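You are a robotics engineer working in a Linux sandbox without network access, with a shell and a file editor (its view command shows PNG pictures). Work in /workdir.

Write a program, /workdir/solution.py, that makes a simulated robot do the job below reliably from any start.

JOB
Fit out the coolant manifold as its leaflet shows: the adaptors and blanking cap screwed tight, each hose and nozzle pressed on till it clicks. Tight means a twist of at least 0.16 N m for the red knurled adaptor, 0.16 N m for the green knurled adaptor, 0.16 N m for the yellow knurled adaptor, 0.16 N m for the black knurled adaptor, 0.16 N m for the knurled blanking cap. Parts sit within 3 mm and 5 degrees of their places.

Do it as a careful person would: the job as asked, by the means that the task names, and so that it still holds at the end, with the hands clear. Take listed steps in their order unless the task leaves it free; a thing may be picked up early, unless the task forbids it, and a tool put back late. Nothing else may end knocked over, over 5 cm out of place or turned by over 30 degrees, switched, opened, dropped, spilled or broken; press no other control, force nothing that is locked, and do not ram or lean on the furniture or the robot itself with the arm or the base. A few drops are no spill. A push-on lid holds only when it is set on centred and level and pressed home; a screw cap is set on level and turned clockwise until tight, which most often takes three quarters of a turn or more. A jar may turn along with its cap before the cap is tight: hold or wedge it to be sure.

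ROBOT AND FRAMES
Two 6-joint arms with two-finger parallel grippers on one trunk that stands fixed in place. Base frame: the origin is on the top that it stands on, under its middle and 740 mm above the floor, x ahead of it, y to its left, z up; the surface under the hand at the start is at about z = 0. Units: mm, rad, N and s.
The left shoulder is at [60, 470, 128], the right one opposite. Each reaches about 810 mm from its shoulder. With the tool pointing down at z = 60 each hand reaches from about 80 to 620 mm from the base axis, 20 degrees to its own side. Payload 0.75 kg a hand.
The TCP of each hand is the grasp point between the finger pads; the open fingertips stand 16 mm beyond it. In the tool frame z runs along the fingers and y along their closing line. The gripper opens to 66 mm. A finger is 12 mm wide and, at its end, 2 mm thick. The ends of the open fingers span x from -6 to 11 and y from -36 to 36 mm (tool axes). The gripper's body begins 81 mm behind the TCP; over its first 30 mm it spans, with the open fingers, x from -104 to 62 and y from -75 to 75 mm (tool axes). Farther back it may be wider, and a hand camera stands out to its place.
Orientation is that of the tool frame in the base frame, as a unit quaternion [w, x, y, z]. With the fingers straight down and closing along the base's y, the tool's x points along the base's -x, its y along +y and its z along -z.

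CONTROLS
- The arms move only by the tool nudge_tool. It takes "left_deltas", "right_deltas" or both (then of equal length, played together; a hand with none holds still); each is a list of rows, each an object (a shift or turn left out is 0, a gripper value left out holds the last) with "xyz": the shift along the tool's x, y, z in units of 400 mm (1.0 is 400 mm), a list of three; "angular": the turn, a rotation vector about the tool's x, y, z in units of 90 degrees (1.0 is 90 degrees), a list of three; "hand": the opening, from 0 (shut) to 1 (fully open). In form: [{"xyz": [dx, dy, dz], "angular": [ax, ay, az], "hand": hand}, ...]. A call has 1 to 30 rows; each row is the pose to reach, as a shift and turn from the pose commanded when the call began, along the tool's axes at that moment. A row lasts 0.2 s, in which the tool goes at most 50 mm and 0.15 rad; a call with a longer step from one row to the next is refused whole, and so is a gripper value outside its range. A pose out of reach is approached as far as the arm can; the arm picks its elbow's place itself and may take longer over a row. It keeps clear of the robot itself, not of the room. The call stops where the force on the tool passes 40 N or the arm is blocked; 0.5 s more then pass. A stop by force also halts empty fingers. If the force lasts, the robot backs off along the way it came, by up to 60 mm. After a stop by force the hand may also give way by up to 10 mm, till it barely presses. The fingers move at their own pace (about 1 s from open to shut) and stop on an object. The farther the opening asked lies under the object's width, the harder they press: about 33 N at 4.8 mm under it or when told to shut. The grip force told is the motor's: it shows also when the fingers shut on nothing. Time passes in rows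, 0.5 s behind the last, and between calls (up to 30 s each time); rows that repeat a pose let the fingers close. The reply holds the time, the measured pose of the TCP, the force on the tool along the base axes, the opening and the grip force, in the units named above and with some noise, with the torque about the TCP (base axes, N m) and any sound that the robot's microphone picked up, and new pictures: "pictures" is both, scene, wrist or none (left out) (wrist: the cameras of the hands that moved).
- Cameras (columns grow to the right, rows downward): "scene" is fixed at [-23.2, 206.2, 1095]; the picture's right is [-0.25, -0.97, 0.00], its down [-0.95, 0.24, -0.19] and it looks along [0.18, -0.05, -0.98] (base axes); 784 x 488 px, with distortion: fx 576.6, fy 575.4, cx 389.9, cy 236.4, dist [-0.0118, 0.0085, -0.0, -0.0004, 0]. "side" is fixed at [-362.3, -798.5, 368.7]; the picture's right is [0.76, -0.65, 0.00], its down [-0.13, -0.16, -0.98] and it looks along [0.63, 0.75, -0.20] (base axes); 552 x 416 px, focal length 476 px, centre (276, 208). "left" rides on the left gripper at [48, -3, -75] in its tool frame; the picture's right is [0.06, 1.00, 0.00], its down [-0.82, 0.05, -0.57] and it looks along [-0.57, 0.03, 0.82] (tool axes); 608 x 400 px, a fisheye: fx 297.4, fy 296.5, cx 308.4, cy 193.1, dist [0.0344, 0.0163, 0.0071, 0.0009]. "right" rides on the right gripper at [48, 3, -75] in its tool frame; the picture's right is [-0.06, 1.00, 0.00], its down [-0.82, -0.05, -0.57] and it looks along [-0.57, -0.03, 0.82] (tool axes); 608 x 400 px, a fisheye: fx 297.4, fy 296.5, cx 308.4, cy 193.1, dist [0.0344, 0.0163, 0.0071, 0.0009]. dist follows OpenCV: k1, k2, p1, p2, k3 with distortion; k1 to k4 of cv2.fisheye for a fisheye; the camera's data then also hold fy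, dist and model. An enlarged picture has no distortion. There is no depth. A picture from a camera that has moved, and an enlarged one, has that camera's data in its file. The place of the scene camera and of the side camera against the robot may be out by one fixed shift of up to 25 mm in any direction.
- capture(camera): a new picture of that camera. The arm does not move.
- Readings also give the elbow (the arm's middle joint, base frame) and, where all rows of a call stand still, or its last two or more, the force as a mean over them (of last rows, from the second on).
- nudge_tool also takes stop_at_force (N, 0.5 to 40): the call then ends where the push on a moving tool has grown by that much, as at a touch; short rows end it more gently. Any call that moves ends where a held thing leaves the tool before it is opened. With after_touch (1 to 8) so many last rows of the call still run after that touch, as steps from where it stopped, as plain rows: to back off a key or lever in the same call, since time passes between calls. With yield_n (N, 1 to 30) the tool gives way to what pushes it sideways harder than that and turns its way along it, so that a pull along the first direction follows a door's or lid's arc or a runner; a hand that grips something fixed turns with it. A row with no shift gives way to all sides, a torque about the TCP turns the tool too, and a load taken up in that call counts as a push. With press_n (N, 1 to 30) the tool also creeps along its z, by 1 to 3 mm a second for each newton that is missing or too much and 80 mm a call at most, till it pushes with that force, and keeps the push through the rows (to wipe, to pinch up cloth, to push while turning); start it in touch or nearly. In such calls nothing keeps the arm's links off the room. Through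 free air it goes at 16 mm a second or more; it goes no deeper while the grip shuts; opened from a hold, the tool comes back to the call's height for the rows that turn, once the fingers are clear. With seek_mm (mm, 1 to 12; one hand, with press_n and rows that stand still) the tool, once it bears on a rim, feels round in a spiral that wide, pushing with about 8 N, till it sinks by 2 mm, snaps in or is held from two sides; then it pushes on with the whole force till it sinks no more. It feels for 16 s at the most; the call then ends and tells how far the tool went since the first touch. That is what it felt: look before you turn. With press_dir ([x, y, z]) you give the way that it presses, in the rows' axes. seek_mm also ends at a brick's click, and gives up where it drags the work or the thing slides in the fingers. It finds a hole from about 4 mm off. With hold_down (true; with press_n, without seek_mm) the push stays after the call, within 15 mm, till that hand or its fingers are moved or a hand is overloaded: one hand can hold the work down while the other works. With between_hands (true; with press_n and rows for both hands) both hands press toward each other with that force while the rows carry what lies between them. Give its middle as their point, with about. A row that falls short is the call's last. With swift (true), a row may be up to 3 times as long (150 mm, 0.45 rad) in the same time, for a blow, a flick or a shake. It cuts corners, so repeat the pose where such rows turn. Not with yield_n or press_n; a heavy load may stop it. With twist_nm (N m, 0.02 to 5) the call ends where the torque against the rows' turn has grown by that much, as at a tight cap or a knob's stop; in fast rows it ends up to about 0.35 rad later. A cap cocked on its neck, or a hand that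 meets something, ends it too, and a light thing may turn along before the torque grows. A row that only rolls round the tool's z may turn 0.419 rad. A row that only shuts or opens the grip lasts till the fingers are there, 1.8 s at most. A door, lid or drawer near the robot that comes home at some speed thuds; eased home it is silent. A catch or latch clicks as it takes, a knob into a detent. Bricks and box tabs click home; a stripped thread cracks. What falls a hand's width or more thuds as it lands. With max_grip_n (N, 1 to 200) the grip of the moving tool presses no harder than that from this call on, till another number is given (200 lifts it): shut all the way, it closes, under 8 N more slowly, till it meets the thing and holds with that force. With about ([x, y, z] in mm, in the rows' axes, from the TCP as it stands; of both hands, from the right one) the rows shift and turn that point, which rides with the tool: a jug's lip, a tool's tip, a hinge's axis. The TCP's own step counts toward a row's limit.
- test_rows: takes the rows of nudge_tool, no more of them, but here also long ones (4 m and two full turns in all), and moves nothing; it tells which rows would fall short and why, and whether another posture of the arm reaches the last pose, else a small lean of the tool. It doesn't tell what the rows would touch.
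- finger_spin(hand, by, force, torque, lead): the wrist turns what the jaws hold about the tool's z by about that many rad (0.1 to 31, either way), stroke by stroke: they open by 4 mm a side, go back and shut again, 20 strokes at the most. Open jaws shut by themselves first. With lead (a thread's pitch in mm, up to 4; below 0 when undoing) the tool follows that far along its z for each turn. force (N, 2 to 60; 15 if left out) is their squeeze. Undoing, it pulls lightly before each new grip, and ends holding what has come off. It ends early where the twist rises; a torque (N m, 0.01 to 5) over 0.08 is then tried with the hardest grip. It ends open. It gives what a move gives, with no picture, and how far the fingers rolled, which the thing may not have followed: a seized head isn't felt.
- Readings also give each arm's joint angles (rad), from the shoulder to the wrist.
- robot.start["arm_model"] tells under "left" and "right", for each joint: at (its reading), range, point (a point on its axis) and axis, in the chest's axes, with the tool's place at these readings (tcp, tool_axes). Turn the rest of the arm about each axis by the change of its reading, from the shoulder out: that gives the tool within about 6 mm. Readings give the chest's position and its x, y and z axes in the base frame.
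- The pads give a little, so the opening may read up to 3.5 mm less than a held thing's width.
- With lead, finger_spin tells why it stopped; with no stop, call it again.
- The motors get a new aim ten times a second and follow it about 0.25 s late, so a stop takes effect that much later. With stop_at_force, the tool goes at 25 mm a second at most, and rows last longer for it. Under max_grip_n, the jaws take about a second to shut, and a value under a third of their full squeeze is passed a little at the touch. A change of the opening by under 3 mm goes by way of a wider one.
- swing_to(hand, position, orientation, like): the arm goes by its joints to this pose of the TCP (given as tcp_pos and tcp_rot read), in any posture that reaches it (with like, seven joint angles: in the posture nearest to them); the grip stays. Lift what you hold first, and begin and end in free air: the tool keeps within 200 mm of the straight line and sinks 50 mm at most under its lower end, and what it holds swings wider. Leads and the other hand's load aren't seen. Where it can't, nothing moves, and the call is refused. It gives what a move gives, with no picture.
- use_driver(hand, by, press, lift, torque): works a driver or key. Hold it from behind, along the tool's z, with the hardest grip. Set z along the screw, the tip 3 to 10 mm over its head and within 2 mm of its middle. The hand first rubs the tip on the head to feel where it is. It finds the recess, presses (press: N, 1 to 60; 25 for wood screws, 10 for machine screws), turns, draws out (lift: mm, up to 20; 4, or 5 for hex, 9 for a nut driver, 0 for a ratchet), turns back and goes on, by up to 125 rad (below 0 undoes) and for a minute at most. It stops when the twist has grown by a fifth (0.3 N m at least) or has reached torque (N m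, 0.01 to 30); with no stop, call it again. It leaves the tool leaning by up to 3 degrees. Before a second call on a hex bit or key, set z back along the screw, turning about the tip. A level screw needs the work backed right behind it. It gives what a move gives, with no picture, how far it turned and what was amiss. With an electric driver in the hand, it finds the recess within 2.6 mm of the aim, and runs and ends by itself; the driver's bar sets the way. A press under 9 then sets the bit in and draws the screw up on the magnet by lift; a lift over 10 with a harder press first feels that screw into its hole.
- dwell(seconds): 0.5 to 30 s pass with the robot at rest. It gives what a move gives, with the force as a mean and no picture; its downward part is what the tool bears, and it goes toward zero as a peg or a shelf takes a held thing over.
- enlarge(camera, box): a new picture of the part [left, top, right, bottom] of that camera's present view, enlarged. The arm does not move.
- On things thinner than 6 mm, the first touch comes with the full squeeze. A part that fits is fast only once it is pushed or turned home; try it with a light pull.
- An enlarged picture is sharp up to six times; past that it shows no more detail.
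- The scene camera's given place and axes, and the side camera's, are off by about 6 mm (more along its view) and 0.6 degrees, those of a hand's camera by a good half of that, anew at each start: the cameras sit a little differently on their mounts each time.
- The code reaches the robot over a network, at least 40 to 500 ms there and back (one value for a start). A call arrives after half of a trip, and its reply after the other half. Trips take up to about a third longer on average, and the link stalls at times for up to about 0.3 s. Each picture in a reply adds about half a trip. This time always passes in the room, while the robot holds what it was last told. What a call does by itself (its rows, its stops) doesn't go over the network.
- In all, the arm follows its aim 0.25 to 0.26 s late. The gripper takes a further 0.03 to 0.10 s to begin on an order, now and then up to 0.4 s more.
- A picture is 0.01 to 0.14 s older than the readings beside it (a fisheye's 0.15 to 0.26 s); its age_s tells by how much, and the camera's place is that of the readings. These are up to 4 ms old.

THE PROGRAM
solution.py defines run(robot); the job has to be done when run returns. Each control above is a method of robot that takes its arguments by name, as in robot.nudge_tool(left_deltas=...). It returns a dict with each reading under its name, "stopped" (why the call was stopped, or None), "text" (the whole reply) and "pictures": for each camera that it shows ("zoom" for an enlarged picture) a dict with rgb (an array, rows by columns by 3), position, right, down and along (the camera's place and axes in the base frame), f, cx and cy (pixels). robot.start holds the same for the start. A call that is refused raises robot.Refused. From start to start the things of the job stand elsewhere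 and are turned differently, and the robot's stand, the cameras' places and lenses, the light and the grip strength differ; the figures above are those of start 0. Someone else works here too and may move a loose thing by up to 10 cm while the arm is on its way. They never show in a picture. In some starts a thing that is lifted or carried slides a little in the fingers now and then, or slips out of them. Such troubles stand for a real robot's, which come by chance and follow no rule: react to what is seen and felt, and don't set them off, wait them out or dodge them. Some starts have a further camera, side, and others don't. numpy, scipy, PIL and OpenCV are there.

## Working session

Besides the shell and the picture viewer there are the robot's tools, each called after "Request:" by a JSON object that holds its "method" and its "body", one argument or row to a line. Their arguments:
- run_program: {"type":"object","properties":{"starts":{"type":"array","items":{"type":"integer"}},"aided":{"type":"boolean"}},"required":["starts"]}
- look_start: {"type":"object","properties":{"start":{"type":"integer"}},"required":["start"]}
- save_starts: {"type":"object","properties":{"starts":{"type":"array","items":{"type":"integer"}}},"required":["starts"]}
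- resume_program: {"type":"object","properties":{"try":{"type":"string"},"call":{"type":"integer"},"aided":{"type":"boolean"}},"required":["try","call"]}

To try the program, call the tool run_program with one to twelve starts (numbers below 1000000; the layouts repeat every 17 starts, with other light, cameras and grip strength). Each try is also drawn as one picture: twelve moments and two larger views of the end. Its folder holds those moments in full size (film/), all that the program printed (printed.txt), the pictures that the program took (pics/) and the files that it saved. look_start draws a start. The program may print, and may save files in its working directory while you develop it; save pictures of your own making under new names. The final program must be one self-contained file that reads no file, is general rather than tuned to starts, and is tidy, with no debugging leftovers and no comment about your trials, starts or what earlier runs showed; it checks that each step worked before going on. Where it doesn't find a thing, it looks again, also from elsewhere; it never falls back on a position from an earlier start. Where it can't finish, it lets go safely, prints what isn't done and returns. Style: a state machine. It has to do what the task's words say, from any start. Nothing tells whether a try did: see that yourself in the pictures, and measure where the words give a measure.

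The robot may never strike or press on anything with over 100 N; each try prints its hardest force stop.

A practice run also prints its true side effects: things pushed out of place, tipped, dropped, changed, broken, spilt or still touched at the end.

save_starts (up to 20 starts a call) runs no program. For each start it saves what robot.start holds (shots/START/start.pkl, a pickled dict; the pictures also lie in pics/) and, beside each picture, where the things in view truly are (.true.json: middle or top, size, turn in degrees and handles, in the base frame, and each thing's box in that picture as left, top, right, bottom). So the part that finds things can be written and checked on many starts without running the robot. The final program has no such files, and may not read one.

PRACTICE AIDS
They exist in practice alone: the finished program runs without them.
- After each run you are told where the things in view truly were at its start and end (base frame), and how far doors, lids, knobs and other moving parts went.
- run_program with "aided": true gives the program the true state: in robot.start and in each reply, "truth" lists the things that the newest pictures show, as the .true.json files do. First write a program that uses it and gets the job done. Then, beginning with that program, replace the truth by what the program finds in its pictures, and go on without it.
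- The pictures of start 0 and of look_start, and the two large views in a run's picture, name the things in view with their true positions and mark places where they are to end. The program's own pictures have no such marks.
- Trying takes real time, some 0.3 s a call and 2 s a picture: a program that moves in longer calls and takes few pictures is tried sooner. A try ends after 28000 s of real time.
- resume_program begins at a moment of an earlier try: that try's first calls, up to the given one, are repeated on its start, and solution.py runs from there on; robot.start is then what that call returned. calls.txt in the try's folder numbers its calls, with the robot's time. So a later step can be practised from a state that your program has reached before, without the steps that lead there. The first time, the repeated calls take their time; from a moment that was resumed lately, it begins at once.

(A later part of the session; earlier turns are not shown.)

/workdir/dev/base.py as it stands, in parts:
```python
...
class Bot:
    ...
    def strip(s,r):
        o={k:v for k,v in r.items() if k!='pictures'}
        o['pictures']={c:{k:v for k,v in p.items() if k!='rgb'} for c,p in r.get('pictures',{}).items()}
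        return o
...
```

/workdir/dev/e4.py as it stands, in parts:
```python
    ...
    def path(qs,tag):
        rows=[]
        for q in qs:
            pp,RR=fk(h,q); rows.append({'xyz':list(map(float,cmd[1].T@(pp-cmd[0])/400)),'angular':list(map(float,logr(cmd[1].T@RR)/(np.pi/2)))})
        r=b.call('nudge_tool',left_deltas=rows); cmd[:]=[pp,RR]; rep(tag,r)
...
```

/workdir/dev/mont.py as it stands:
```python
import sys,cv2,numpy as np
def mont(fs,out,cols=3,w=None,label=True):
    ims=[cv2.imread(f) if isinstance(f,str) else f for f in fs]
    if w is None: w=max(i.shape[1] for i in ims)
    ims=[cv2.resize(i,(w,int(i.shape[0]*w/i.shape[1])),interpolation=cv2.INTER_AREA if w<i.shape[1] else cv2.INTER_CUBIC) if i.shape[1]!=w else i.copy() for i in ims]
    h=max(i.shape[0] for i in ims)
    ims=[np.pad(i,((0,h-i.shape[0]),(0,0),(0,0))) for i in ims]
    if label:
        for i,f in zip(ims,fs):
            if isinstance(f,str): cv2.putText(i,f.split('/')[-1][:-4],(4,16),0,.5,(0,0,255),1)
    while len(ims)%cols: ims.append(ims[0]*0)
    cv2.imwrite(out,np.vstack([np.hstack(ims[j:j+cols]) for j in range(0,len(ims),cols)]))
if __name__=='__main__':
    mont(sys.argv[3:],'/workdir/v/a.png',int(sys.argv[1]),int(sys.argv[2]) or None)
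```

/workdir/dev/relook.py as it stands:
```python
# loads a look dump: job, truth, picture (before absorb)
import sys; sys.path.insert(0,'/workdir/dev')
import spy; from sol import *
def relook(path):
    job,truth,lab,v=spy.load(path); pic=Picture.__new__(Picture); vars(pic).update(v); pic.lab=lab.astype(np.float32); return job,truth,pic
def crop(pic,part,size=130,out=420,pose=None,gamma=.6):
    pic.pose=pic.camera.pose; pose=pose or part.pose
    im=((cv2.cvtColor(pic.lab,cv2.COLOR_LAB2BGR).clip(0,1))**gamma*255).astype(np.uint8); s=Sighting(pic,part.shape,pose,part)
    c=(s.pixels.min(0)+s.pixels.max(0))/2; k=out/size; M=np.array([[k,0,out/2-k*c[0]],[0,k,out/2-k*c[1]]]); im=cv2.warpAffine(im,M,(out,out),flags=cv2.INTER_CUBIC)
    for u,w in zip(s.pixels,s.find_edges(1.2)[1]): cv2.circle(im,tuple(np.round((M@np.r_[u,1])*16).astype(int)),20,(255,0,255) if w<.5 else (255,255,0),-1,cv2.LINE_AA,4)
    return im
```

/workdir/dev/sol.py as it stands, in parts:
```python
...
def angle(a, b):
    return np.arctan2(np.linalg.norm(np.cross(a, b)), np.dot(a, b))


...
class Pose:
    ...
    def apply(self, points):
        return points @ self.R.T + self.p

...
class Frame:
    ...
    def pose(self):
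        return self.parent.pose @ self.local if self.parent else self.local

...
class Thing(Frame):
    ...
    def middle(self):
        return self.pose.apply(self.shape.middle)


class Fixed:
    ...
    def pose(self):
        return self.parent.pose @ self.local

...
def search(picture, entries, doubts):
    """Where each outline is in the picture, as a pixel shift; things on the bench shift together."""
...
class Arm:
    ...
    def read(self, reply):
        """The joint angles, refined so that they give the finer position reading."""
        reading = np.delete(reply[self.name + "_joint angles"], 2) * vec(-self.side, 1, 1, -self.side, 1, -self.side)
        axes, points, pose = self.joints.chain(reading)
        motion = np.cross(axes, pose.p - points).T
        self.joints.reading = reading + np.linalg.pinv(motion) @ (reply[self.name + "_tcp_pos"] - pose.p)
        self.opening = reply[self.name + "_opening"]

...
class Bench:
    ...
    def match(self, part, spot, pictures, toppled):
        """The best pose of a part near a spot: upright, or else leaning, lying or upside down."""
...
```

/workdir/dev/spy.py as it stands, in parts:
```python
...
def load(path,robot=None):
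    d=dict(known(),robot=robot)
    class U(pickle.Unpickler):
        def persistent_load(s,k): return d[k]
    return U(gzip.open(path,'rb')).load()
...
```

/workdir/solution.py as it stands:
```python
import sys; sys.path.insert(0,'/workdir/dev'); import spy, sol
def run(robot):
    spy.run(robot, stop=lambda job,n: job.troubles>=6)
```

```bash
cd /workdir; grep -n -B6 -A8 "TROUBLE" runs/033_start47/log.txt | cut -c1-200; grep -n -B4 -A12 "TROUBLE" runs/033_start53/log.txt | cut -c1-200; for s in 46 47 48 49 50 53 54 57; do echo $s $(grep -c "settle0.6" runs/033_start$s/log.txt) $(grep -h "found" runs/033_start$s/log.txt | cut -d']' -f2- | cut -c1-150); done
```

```text
280-[717 1018] CHOOSE  real 1555
281-[717 1018] REPRESS 
282-[717 1018]  plan short hose right at [335.7 -38.6  64.8] tilt 0 lean -45 h 10 open 41.5 cost 2.0 2.0 fit
283-[717 1018] APPROACH short hose
284-[721 1025]   settle1.5 n2 [ 1.1  2.  -5.1] -> [ 0.3 -0.1 -1.2] ax0.2
285-[722 1025]   look v0.29 s0.62 err[-0.2  0.3  0.6] tilt 0.2/0 z86 [('stub nozzle', 1.0, 0.01)]
286:[722 1025] TROUBLE the stub nozzle isn't where it was
287-[722 1025] PRINT approach, short hose: the stub nozzle isn't where it was
288-[722 1025] RECOVER short hose
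289-[723 1028] SURVEY 
290-[763 1106]  found [('needle nozzle', 'loose', 0.77, 103)]
291-[763 1106] CHOOSE  real 1678
292-[763 1106] REPRESS 
293-[763 1106]  plan short hose right at [336.3 -37.8  64.6] tilt 0 lean -60 h 10 open 41.5 cost 2.8 2.8 fit
294-[763 1106] APPROACH short hose
58-[164 278]   look v0.80 s0.93 inhand [-0.9  0.  17.6] d[-0.1  0.  -1.1] ax[14.3  0. ] err[0.1 0.6 0.7] tilt 0.2/0 z57 
59-[164 278]  opening 24.6
60-[164 278] CARRY green adaptor
61-[165 284]    reply stopped in row 23 (left hand): the held thing left the tool; the commanded  
62:[165 284] TROUBLE stopped in row 23 (left hand): the held thing left the tool; the commanded pose is now the measured one
63-[165 284] PRINT carry, green adaptor: stopped in row 23 (left hand): the held thing left the tool; the commanded pose is now the measured one
64-[165 284] RECOVER green adaptor
65-[167 288] SURVEY 
66-[204 360]  found [('green adaptor', 'loose', 0.8, 94)]
67-[204 360] CHOOSE  real 676
68-[204 360]  plan green adaptor right at [431.5 159.2  14.2] tilt 94 lean -45 h 10 open 46.0 cost 2.9 1.6 fit
69-[204 360] APPROACH green adaptor
70-[208 399]   settle1.5 n2 [ -3.2  -4.5 -13.2] -> [ 0.6  0.5 -0.5] ax0.3
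71-[209 399]   look v0.51 s0.96 err[-0.5 -0.8  0.1] tilt 93.7/90 z13 
72-[211 401]   settle1.5 n2 [ 0.9  4.  33.1] -> [-1.1  0.5  2. ] ax0.3
73-[212 401]   look v1.00 s0.84 err[-0.5  0.2  0.1] tilt 91.8/90 z13 
74-[212 401] GRASP green adaptor
46 12 found [('red adaptor', 'loose', 0.78, 89), ('short hose', 'loose', 0.77, 90)] found [('short hose', 'loose', 0.81, 91)] found [('short hose', 'loose', 0.83, 91)]
47 13 found [('needle nozzle', 'loose', 0.79, 103), ('black adaptor', 'loose', 0.83, 30)] found [('needle nozzle', 'loose', 0.77, 103)]
48 13 found []
49 12 found [] found []
50 12 found []
53 11 found [] found [('green adaptor', 'loose', 0.8, 94)]
54 12 found []
57 10 found [('medium hose', 'loose', 0.62, 0), ('flare nozzle', 'loose', 0.8, 24)]
```

```bash
cd /workdir; cat > dev/moved.py <<'P'
# true moves of loose parts that weren't in the hand, between the state dumps
import sys; sys.path.insert(0,'/workdir/dev')
import spy,glob,re; from sol import *
for run in sys.argv[1:]:
    last={}; log=open(run+'/log.txt').read(); prev=0
    plans=[(int(n),p) for n,p in re.findall(r'\[(\d+) \d+\] GRASP (.*)',log)]
    for f in sorted(glob.glob(run+'/state*.gz')):
        job,truth=spy.load(f); n=int(f[-7:-3])
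        for k,t in truth.items():
            c=np.array(t['centre'])
            if k in last and np.linalg.norm(c-last[k][0])>3 and not any(p==k and last[k][1]<=m<=n for m,p in plans): print(run[-7:],prev,n,k,last[k][0],'->',c,t.get('tilt'),'handled',[p for m,p in plans if prev<=m<=n])
            if k not in last or np.linalg.norm(c-last[k][0])>3: last[k]=(c,n)
        prev=n
P
python3 dev/moved.py runs/033_start* runs/031_start*
```

```text
start49 197 239 blanking cap [401. 219.   9.] -> [481. 225.   9.] 0 handled []
start39 969 1014 cone nozzle [202. -29.  18.] -> [276. -52.  18.] 0 handled []
start42 799 841 stub nozzle [ 480. -291.   12.] -> [ 546. -338.   12.] 0 handled []
start43 293 337 black adaptor [348.   4.  16.] -> [360. -46.  16.] 0 handled []
```

```bash
cd /workdir; python3 - <<'P'
import sys; sys.path.insert(0,'/workdir/dev')
from relook import *
import glob
for f in sorted(glob.glob('runs/033_start47/state*.gz')):
    job,truth=spy.load(f); p=job.bench.parts['stub nozzle']; print(f[-7:-3],truth['stub nozzle']['centre'],p.status,p.middle.round(1))
P
grep -n "stub" runs/033_start47/log.txt | cut -c1-170 | head; python3 dev/mont.py 2 700 runs/033_start47/k0722.jpg runs/033_start47/pics/722_right.png
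```

```text
0040 [166.0, -175.0, 12.0] loose [215.2  17.8  11.9]
0177 [166.0, -175.0, 12.0] loose [215.2  17.8  12. ]
0268 [166.0, -175.0, 12.0] loose [214.7  18.   12.1]
0346 [166.0, -175.0, 12.0] loose [214.7  17.9  12.1]
0429 [166.0, -175.0, 12.0] loose [214.4  17.8  12.1]
0508 [166.0, -175.0, 12.0] loose [214.4  17.8  12.1]
0560 [166.0, -175.0, 12.0] loose [214.1  17.8  12.1]
0599 [166.0, -175.0, 12.0] loose [214.5  17.9  12.1]
0639 [166.0, -175.0, 12.0] loose [214.2  17.7  12.1]
0680 [166.0, -175.0, 12.0] loose [214.   17.6  12.1]
0717 [166.0, -175.0, 12.0] loose [214.   17.6  12.2]
0763 [166.0, -175.0, 12.0] loose [ 164.2 -176.8   11.9]
0786 [166.0, -175.0, 12.0] loose [ 164.6 -176.8   11.9]
0819 [166.0, -175.0, 12.0] loose [ 164.3 -176.8   11.9]
0850 [166.0, -175.0, 12.0] loose [ 164.3 -176.8   11.9]
0887 [166.0, -175.0, 12.0] loose [ 164.  -176.8   11.9]
0905 [166.0, -175.0, 12.0] loose [ 163.9 -176.7   11.9]
0944 [335.0, -88.0, 147.0] fitted [334.8 -92.3 146.6]
0965 [335.0, -88.0, 147.0] fitted [334.8 -92.9 147.2]
1005 [335.0, -88.0, 147.0] fitted [334.7 -93.  147.4]
1022 [335.0, -88.0, 147.0] fitted [334.8 -93.  147.4]
197:[579 856]   look v0.73 s0.80 inhand [ 0.9 -0.  17.2] d[-1.7 -0.   0.5] ax[0.3 0.2] err[0.5 1.5 0.1] tilt 0.7/1 z124 [('stub nozzle', 1.0, 0.0)]
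200:[581 859]   look v0.73 s0.78 inhand [ 0.7 -0.1 17.2] d[-0.2 -0.  -0. ] ax[0.3 0.3] err[-0.6 -0.4  0.8] tilt 0.8/1 z157 [('stub nozzle', 1.0, 0.0)]
204:[584 862]   look v0.73 s0.82 inhand [ 0.6 -0.  17.2] d[-0.1  0.  -0. ] ax[0.4 0.3] err[-1.  -0.8  1.7] tilt 1.7/2 z123 [('stub nozzle', 1.0, 0.0)]
210:[599 876]   look v1.00 s0.95 err[-0.4  0.1 -0.1] tilt 0.1/0 z104 [('stub nozzle', 1.0, 0.0)]
270:[700 1003]   look v0.80 s0.90 inhand [-0.4  0.1 19. ] d[0. 0. 0.] ax[14.4  0.4] err[-0.  -0.5  2.2] tilt 0.3/1 z163 [('stub nozzle', 1.0, 0.0)]
273:[702 1005]   look v0.80 s0.91 inhand [-0.4  0.  18.9] d[ 0. -0. -0.] ax[14.4  0.4] err[-0.3  0.   3.3] tilt 2.1/2 z137 [('stub nozzle', 0.83, 0.0)]
279:[717 1018]   look v1.00 s0.96 err[-0.1 -0.  -0.3] tilt 0.1/0 z118 [('stub nozzle', 1.0, 0.0)]
285:[722 1025]   look v0.29 s0.62 err[-0.2  0.3  0.6] tilt 0.2/0 z86 [('stub nozzle', 1.0, 0.01)]
286:[722 1025] TROUBLE the stub nozzle isn't where it was
287:[722 1025] PRINT approach, short hose: the stub nozzle isn't where it was[ WARN:0@0.007] global loadsave.cpp:275 findDecoder imread_('runs/033_start47/pics/722_right.png'): can't open/read file: check file path/integrity
Traceback (most recent call last):
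  File "/workdir/dev/mont.py", line 14, in <module>
    mont(sys.argv[3:],'/workdir/v/a.png',int(sys.argv[1]),int(sys.argv[2]) or None)
    ~~~~^^^^^^^^^^^^^^^^^^^^^^^^^^^^^^^^^^^^^^^^^^^^^^^^^^^^^^^^^^^^^^^^^^^^^^^^^^^
  File "/workdir/dev/mont.py", line 5, in mont
    ims=[cv2.resize(i,(w,int(i.shape[0]*w/i.shape[1])),interpolation=cv2.INTER_AREA if w<i.shape[1] else cv2.INTER_CUBIC) if i.shape[1]!=w else i.copy() for i in ims]
                                                                                                                             ^^^^^^^
AttributeError: 'NoneType' object has no attribute 'shape'
```

View /workdir/v/a.png

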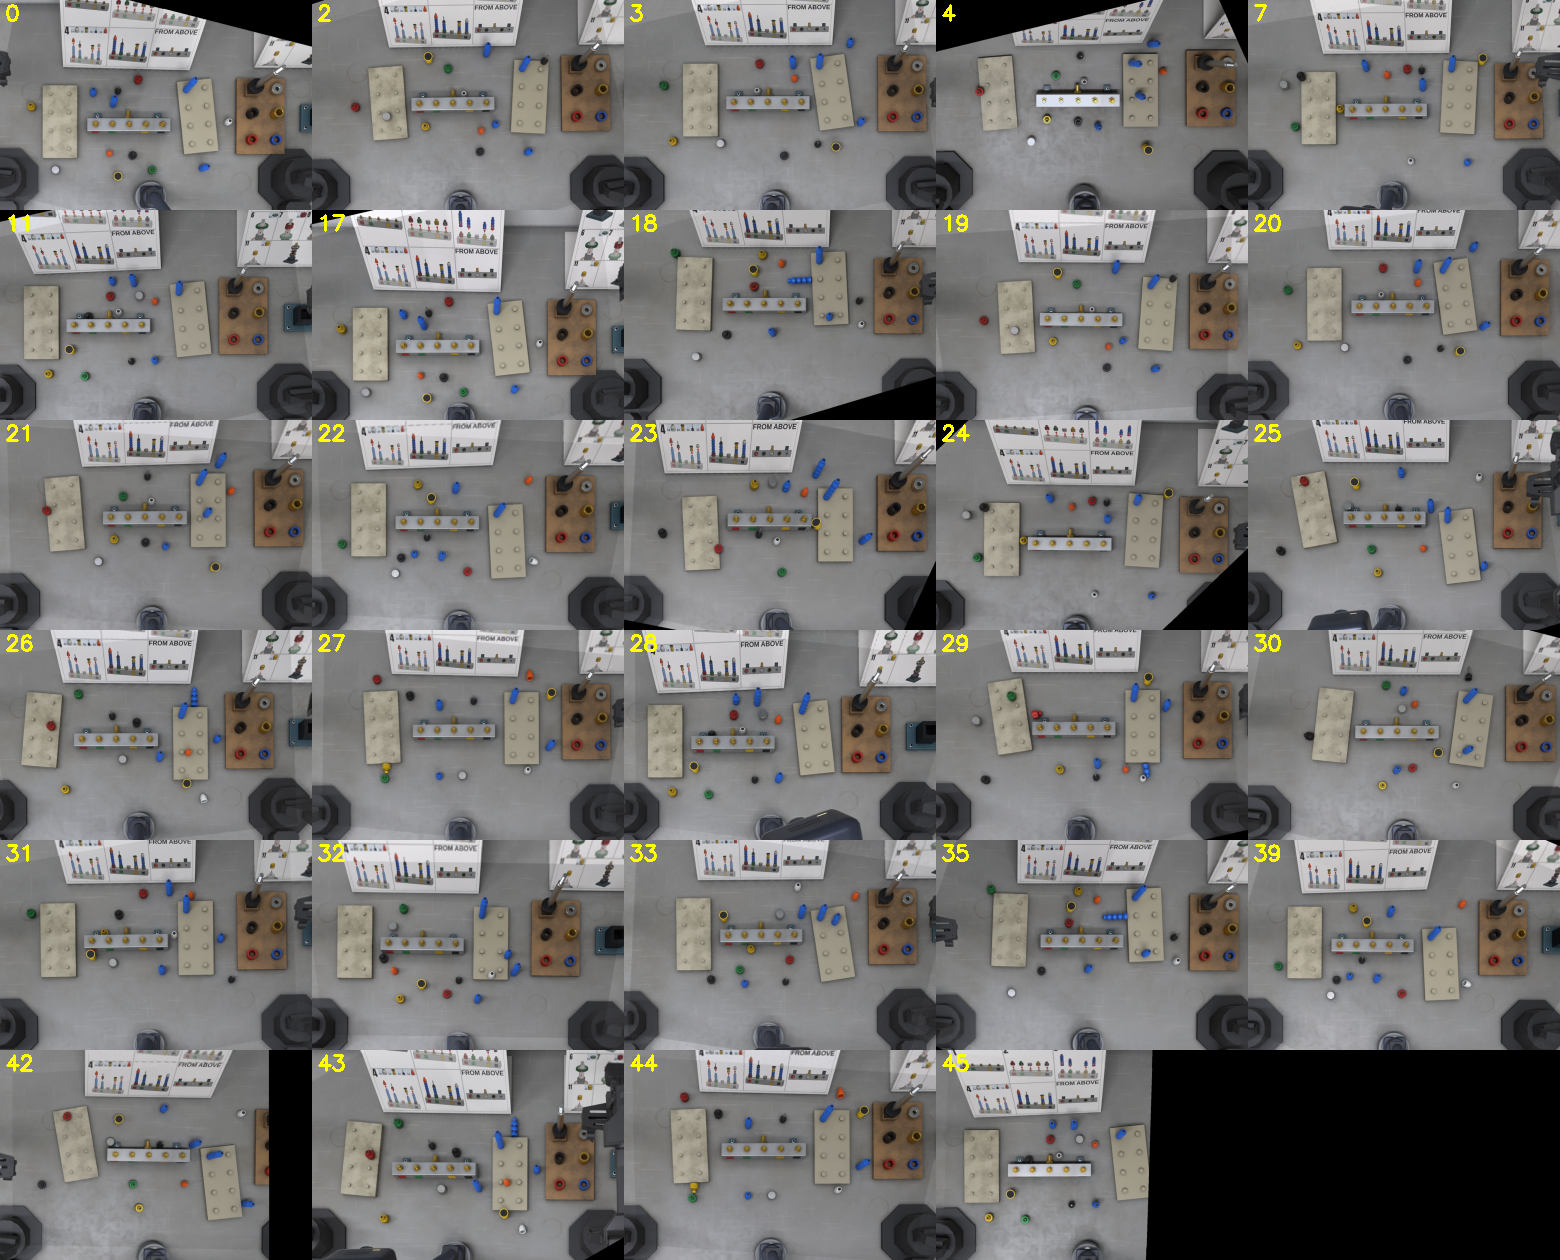

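```bash
cd /workdir; python3 - <<'P'
import sys; sys.path.insert(0,'/workdir/dev')
from relook import *
job,truth=spy.load('runs/033_start47/state0040.gz')
for p in job.bench.parts.values(): print(p.name,truth[p.name]['centre'],p.status,p.middle.round(1),round(angle(p.pose.axis,Z)/DEG),'match',p.match.pose.apply(p.shape.middle).round(),round(angle(p.match.pose.axis,Z)/DEG),'%.2f %.1f %.2f'%(p.match.support,p.match.views,p.match.evidence))
P
ls runs/033_start47/pics | grep png | head -30 | tr '\n' ' '; ls runs/033_start47/pics | wc -l; sed -n 1,12p runs/033_start47/calls.txt | cut -c1-150
```

```text
red adaptor [222.0, -34.0, 16.0] loose [223.5 -36.4  15.7] 0 match [224. -37.  16.] 1 0.77 6.8 1.46
longest hose [444.0, -208.0, 60.0] loose [ 444.2 -215.3   60. ] 0 match [ 444. -215.   61.] 0 0.93 4.7 2.62
cone nozzle [433.0, -41.0, 18.0] loose [435.4 -46.7  17.9] 0 match [436. -47.  18.] 0 0.86 6.1 1.76
green adaptor [495.0, 54.0, 16.0] loose [499.4  47.6  15.6] 0 match [499.  48.  16.] 1 0.89 4.6 1.95
medium hose [278.0, -207.0, 42.0] loose [ 276.7 -211.5   42.5] 0 match [ 277. -211.   43.] 0 0.85 5.6 1.99
needle nozzle [537.0, -219.0, 8.0] loose [ 537.  -228.2    6.4] 103 match [ 537. -227.    8.] 102 0.79 3.9 1.34
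blanking cap [416.0, 2.0, 9.0] loose [418.5  -3.5   8.4] 0 match [419.  -3.   8.] 1 0.66 6.9 1.16
yellow adaptor [164.0, 65.0, 16.0] loose [166.7  63.9  15.8] 0 match [167.  64.  16.] 2 0.80 6.2 1.60
short hose [474.0, -3.0, 22.0] loose [477.4  -9.1  21.5] 0 match [478.  -9.  22.] 1 0.90 4.7 2.11
flare nozzle [269.0, -113.0, 18.0] loose [ 269.6 -116.7   18.3] 0 match [ 270. -117.   18.] 1 0.83 7.0 1.92
black adaptor [325.0, 309.0, 20.0] loose [332.7 306.2  18.8] 30 match [333. 306.  19.] 29 0.83 4.4 1.52
long hose [213.0, 20.0, 39.0] loose [215.1  18.3  39.5] 0 match [216.  18.  40.] 0 0.83 7.0 1.96
stub nozzle [166.0, -175.0, 12.0] loose [215.2  17.8  11.9] 0 match [216.  18.  12.] 0 0.84 1.0 1.71
000_left.png 000_right.png 000_scene.png 000_side.png 004_scene.png 005_zoom.png 006_zoom.png 007_zoom.png 008_zoom.png 009_zoom.png 010_zoom.png 014_left.png 016_left.png 019_left.png 021_left.png 025_left.png 028_left.png 033_right.png 035_right.png 038_right.png 041_right.png 045_right.png 048_right.png 051_right.png 059_left.png 062_left.png 073_left.png 077_left.png 079_left.png 095_left.png 310
1 3.4 s nudge_tool
2 8.0 s nudge_tool
3 8.1 s capture
4 8.2 s enlarge
5 8.3 s enlarge
6 8.5 s enlarge
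7 8.6 s enlarge
8 8.7 s enlarge
9 8.8 s enlarge
10 13.2 s nudge_tool
11 15.2 s nudge_tool
12 15.3 s capture
```

```bash
cd /workdir; cat > dev/shares.py <<'P'
import sys,re,collections,numpy as np
D=collections.defaultdict(list); O=collections.defaultdict(list)
for run in sys.argv[1:]:
    for l in open(run+'/log.txt'):
        m=re.search(r'\] ([A-Z_]{4,}) ?(.*)',l)
        if m and m[1] not in('TROUBLE','PRINT'): st,name=m[1],m[2].strip()
        m=re.search(r'\[(\d+).*look v([\d.]+) s([\d.]+)',l)
        if m and float(m[2])>.2: D['HELD' if 'inhand' in l else st,name].append((float(m[3]),run[-2:]+':'+m[1]))
        if m:
            for n,v,s in re.findall(r"\('([\w ]+)', ([\d.]+), ([\d.]+)\)",l):
                if float(v)>.7: O[n].append((float(s),run[-2:]+':'+m[1]))
for k,v in sorted(D.items()):
    v.sort()
    if v[0][0]<.62: print(k,len(v),'med',v[len(v)//2][0],v[:5])
for k,v in O.items(): print(k,len(v),[x for x in sorted(v) if x[0]>.03][:8])
P
python3 dev/shares.py runs/033_start* runs/031_start*
```

```text
('APPROACH', 'black adaptor') 35 med 0.89 [(0.0, '43:299'), (0.34, '45:340'), (0.52, '45:338'), (0.6, '47:434'), (0.65, '45:384')]
('APPROACH', 'blanking cap') 31 med 0.73 [(0.0, '49:201'), (0.56, '39:267'), (0.57, '39:270'), (0.59, '57:259'), (0.6, '44:187')]
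('APPROACH', 'cone nozzle') 35 med 0.86 [(0.0, '39:976'), (0.67, '57:829'), (0.7, '53:948'), (0.71, '44:780'), (0.72, '53:945')]
('APPROACH', 'needle nozzle') 36 med 0.74 [(0.55, '53:819'), (0.57, '48:737'), (0.58, '57:45'), (0.61, '42:46'), (0.63, '47:856')]
('APPROACH', 'stub nozzle') 43 med 0.85 [(0.0, '42:803'), (0.61, '50:912'), (0.64, '39:855'), (0.73, '43:813'), (0.75, '45:44')]
('HELD', 'cone nozzle') 48 med 0.71 [(0.43, '48:907'), (0.47, '48:908'), (0.56, '43:890'), (0.57, '49:837'), (0.57, '57:838')]
('HELD', 'longest hose') 39 med 0.85 [(0.49, '54:565'), (0.59, '49:620'), (0.61, '49:623'), (0.67, '45:589'), (0.68, '48:639')]
('HELD', 'needle nozzle') 49 med 0.83 [(0.6, '47:804'), (0.69, '54:663'), (0.72, '54:658'), (0.74, '39:725'), (0.75, '42:59')]
('HELD', 'short hose') 41 med 0.9 [(0.57, '47:534'), (0.63, '47:540'), (0.65, '47:536'), (0.71, '46:847'), (0.75, '54:447')]
('HELD', 'stub nozzle') 53 med 0.8 [(0.53, '47:925'), (0.56, '42:857'), (0.61, '57:784'), (0.64, '42:859'), (0.64, '49:776')]
('HELD', 'yellow adaptor') 42 med 0.88 [(0.52, '42:301'), (0.62, '46:502'), (0.64, '47:371'), (0.71, '39:351'), (0.75, '35:460')]
('SCREW', 'blanking cap') 14 med 0.72 [(0.47, '45:238'), (0.58, '44:223'), (0.63, '42:254'), (0.64, '46:444'), (0.68, '43:203')]
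('VERIFY', 'blanking cap') 28 med 0.71 [(0.57, '53:330'), (0.59, '43:198'), (0.61, '46:440'), (0.62, '54:231'), (0.64, '39:301')]
('VERIFY', 'short hose') 22 med 0.97 [(0.58, '50:834'), (0.66, '57:710'), (0.83, '42:694'), (0.83, '49:695'), (0.87, '39:703')]
stub nozzle 8 []
black adaptor 1 [(0.41, '48:97')]
blanking cap 4 [(0.36, '50:67'), (0.38, '50:49'), (0.42, '43:893'), (0.42, '43:910')]
```

```bash
cd /workdir; ls; wc -l src/*.py; cat dev/build.sh; cat dev/ed.py; cat dev/spy.py
```

```text
benches
dev
pics
runs
shots
solution.py
src
start0
v
  122 src/10_geometry.py
  242 src/20_shapes.py
  338 src/30_model.py
  307 src/40_arm.py
  322 src/50_bench.py
  244 src/60_plan.py
  432 src/70_job.py
 2007 total
#!/bin/sh
# joins src/*.py into dev/sol.py ; with "final" also into solution.py
cd /workdir; python3 - <<'P'
import glob
open('dev/sol.py','w').write('\n\n\n'.join(open(f).read().strip('\n') for f in sorted(glob.glob('src/*.py')))+'\n')
P
[ "$1" = final ] && cp dev/sol.py solution.py; true
def sub(path, old, new):
    path='/workdir/'+path; s=open(path).read(); assert s.count(old)==1,(path,old,s.count(old)); open(path,'w').write(s.replace(old,new))
def cut(path, start, end, new):
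    path='/workdir/'+path; s=open(path).read(); assert s.count(start)==1,(start,s.count(start)); i=s.index(start); k=s.index(end,i) if end else len(s); open(path,'w').write(s[:i]+new+s[k:])
G,S,M,A,B,P,J=('src/'+n+'.py' for n in ('10_geometry','20_shapes','30_model','40_arm','50_bench','60_plan','70_job'))
# development wrapper: logs states, calls and (aided) truth against the estimate
import sys,time,pickle,traceback,os,gzip,resource; sys.path.insert(0,'/workdir/dev')
import sol
from sol import *
np.set_printoptions(precision=1,suppress=True,linewidth=200)
def tname(n): return n.replace('knurled ','')
def known():
    d={k:v for k,v in vars(sol).items() if isinstance(v,(Colour,Lathe,Block))}; d.update({'S:'+k:v for k,v in SHAPES.items()}); return d
def dump(obj,path):
    ids={id(v):k for k,v in known().items()}
    class P(pickle.Pickler):
        def persistent_id(s,o): return 'robot' if isinstance(o,Spy) else ids.get(id(o))
    with gzip.open(path,'wb',1) as f: P(f).dump(obj)
def load(path,robot=None):
    d=dict(known(),robot=robot)
    class U(pickle.Unpickler):
        def persistent_load(s,k): return d[k]
    return U(gzip.open(path,'rb')).load()
class Spy:
    def __init__(s,r): s.r=r; s.start=r.start; s.Refused=r.Refused; s.n=0; s.truth={}; s.fresh={}; s.t=0; s.log=open('log.txt','w'); s.moves=[]; s.shot=None
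    def say(s,*a): print(f'[{s.n} {s.t:.0f}]',*a,file=s.log,flush=True)
    def __getattr__(s,name):
        def f(**kw):
            s.n+=1; r=getattr(s.r,name)(**kw); s.t=r.get('time',s.t)
            if 'truth' in r: s.fresh={tname(t['name']):t for t in r['truth']}; s.truth.update(s.fresh)
            if name!='nudge_tool' and 'heard' in r['text']: s.say('   reply',name,[l for l in r['text'].split('\n') if 'heard' in l])
            if name=='nudge_tool':
                h='left' if 'left_deltas' in kw else 'right'
                s.moves.append((s.n,h,kw,{k:v for k,v in r.items() if k.startswith(h) or k in('time','stopped')}))
                extra=[l for l in r['text'].split('\n') if l.strip() and not l.startswith(('left_','right_','chest','time','left joints','right joints','stop'))]
                if extra or r['stopped']: s.say('   reply',(r['stopped'] or '')[:75],' | '.join(extra)[:200])
            return r
        return f
def start_number(): return int(os.getcwd().split('start')[-1])
def run(robot,only=None,stop=None,resume=None,keep=True):
    sol.print=lambda *a: say('PRINT',*a) or (str(a[0]).startswith('Not done') and (only or stop) or print(str(a[0])[:110]))
    spy=Spy(robot); t0=time.time(); say=spy.say; box={}
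    def wrap_state(n):
        f=getattr(Job,n)
        def g(job):
            b=job.bench
            if n=='choose': dump((job,spy.truth),f'state{spy.n:04d}.gz')
            say(n.upper(),job.part.name if job.part and n!='choose' else '',*(['real %.0f'%(time.time()-t0)] if n=='choose' else []))
            try: r=f(job)
            except (Trouble,spy.Refused) as e: say('TROUBLE',e); raise
            if n=='survey':
                say(' found',[(p.name,p.status,round(float(p.match.support),2) if hasattr(p,'match') else 0,round(angle(p.pose.axis,Z)/DEG)) for p in b.parts.values() if p.status in('lost','loose') and (p.status=='lost' or p.match.support<.65 or angle(p.pose.axis,Z)>.1)])
                for p in b.parts.values():
                    if only and p.name not in only: p.tries=99
            if n in('choose','repress') and r is State.APPROACH:
                k,u=job.pick,job.put
                say(' plan',job.part.name,k.arm.name,'at',job.part.pose.p,'tilt %.0f'%(angle(job.part.pose.axis,Z)/DEG),'lean %.0f'%(np.arctan2(-k.local.axis[0],-k.local.axis[2])/DEG),'h %.0f'%np.linalg.norm(k.local.p-CONTACT),'open',k.opening,'cost %.1f %.1f'%(k.cost,u.cost),'fit' if u.onto_carrier or u is k else ('bench',u.target.p,round(angle(u.target.axis,Z)/DEG)))
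            if n=='grasp': say(' opening',job.arm.opening)
            if n=='screw': say(' turned %.1f'%job.part.turned)
            if stop and stop(job,n): return State.DONE
            return r
        setattr(Job,n,g)
    for st in State:
        if st is not State.DONE: wrap_state(st.name.lower())
    absorb0=Bench.absorb
    def absorb2(b,pic):
        job=box['job']; p=job.part
        if not p: return absorb0(b,pic)
        before=p.local if p.status=='held' else None; was=p.middle
        if keep: dump((job,spy.truth,pic.lab.astype(np.float16),{k:v for k,v in vars(pic).items() if k!='lab'}),f'look{spy.n:04d}.gz')
        absorb0(b,pic)
        v,sh=support(pic,p); msg=f'  look v{v:.2f} s{sh:.2f}'
        if before: msg+=f' inhand {p.local.p} d{p.local.p-before.p} ax{p.local.axis[:2]/DEG}'
        t=spy.fresh.get(p.name)
        if t:
            ref=[(q.middle-spy.truth[q.name]['centre'],np.linalg.norm(q.middle-p.middle)) for q in b.parts_that_are('loose','fitted') if q is not p and q.name in spy.truth]
            w=np.array([1/(30+d)**2*(np.linalg.norm(e)<14) for e,d in ref]); off=w@np.array([e for e,_ in ref])/w.sum()
            msg+=f" err{p.middle-off-t['centre']} tilt {angle(p.pose.axis,Z)/DEG:.1f}/{t['tilt']} z{t['centre'][2]:.0f}"+(f" yaw{t['yaw']:.0f}" if p.level==0 and p.status in('seated','fitted') else '')
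        low=[(q.name,round(float(a),2),round(float(c),2)) for q in b.parts_that_are('loose','fitted') for a,c in [support(pic,q)] if a>.5 and c<.45 and q is not p]
        say(msg,low or '')
        from off import draw
        cv2.imwrite(f'k{spy.n:04d}.jpg',draw(pic,b.things(),1))
    Bench.absorb=absorb2
    lower,settle=Arm.lower,Arm.settle
    def lower2(a,tool,point=CONTACT,**kw):
        n=spy.n; k=len(spy.moves); z=a.tool.pose.p[2]; off=z-a.joints.forward(a.joints.reading).p[2]; g=lower(a,tool,point,**kw)
        say(f'  lower n{spy.n-n}',a.tool.pose.apply(point)-tool.apply(point),'ax%.1f'%(angle(a.tool.pose.axis,tool.axis)/DEG),np.array([z]+[m[3][a.name+'_tcp_pos'][2]+off for m in spy.moves[k:]])-tool.p[2])
        return g
    def settle2(a,tool,tolerance,point=CONTACT):
        n=spy.n; e=a.tool.pose.apply(point)-tool.apply(point); settle(a,tool,tolerance,point)
        if spy.n>n: say(f'  settle{tolerance} n{spy.n-n}',e,'->',a.tool.pose.apply(point)-tool.apply(point),'ax%.1f'%(angle(a.tool.pose.axis,tool.axis)/DEG))
    Arm.lower,Arm.settle=lower2,settle2
    twist,tighten,tw=Arm.twist,Job.tighten,[]
    def twist2(a,by): tw.append(twist(a,by)); return tw[-1]
    def tighten2(job):
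        del tw[:]; p=job.arm.tool.pose.p; r=tighten(job); say('  tighten from %.1f'%job.part.turned,' '.join('%.2f'%t for t in tw),'=%.2f'%r,'moved',job.arm.tool.pose.p-p); return r
    Arm.twist,Job.tighten=twist2,tighten2
    if resume:
        job,spy.truth=load(resume,spy); first=[1]; sv=Job.survey
        def once(job):
            if first: first.pop(); return State.CHOOSE
            return sv(job)
        Job.survey=once
    else: job=Job(spy)
    box['job']=job
    try: job.run()
    except Exception: say(traceback.format_exc()); print(traceback.format_exc()[-900:])
    finally: pickle.dump(spy.moves,open('moves.pkl','wb'))
    print('calls',spy.n,'t',spy.t,'real %.0f'%(time.time()-t0),'fitted',len(job.bench.parts_that_are('fitted')),'clicks',job.link.clicks,'pops',job.link.pops,'MB',resource.getrusage(0).ru_maxrss//1024)
```

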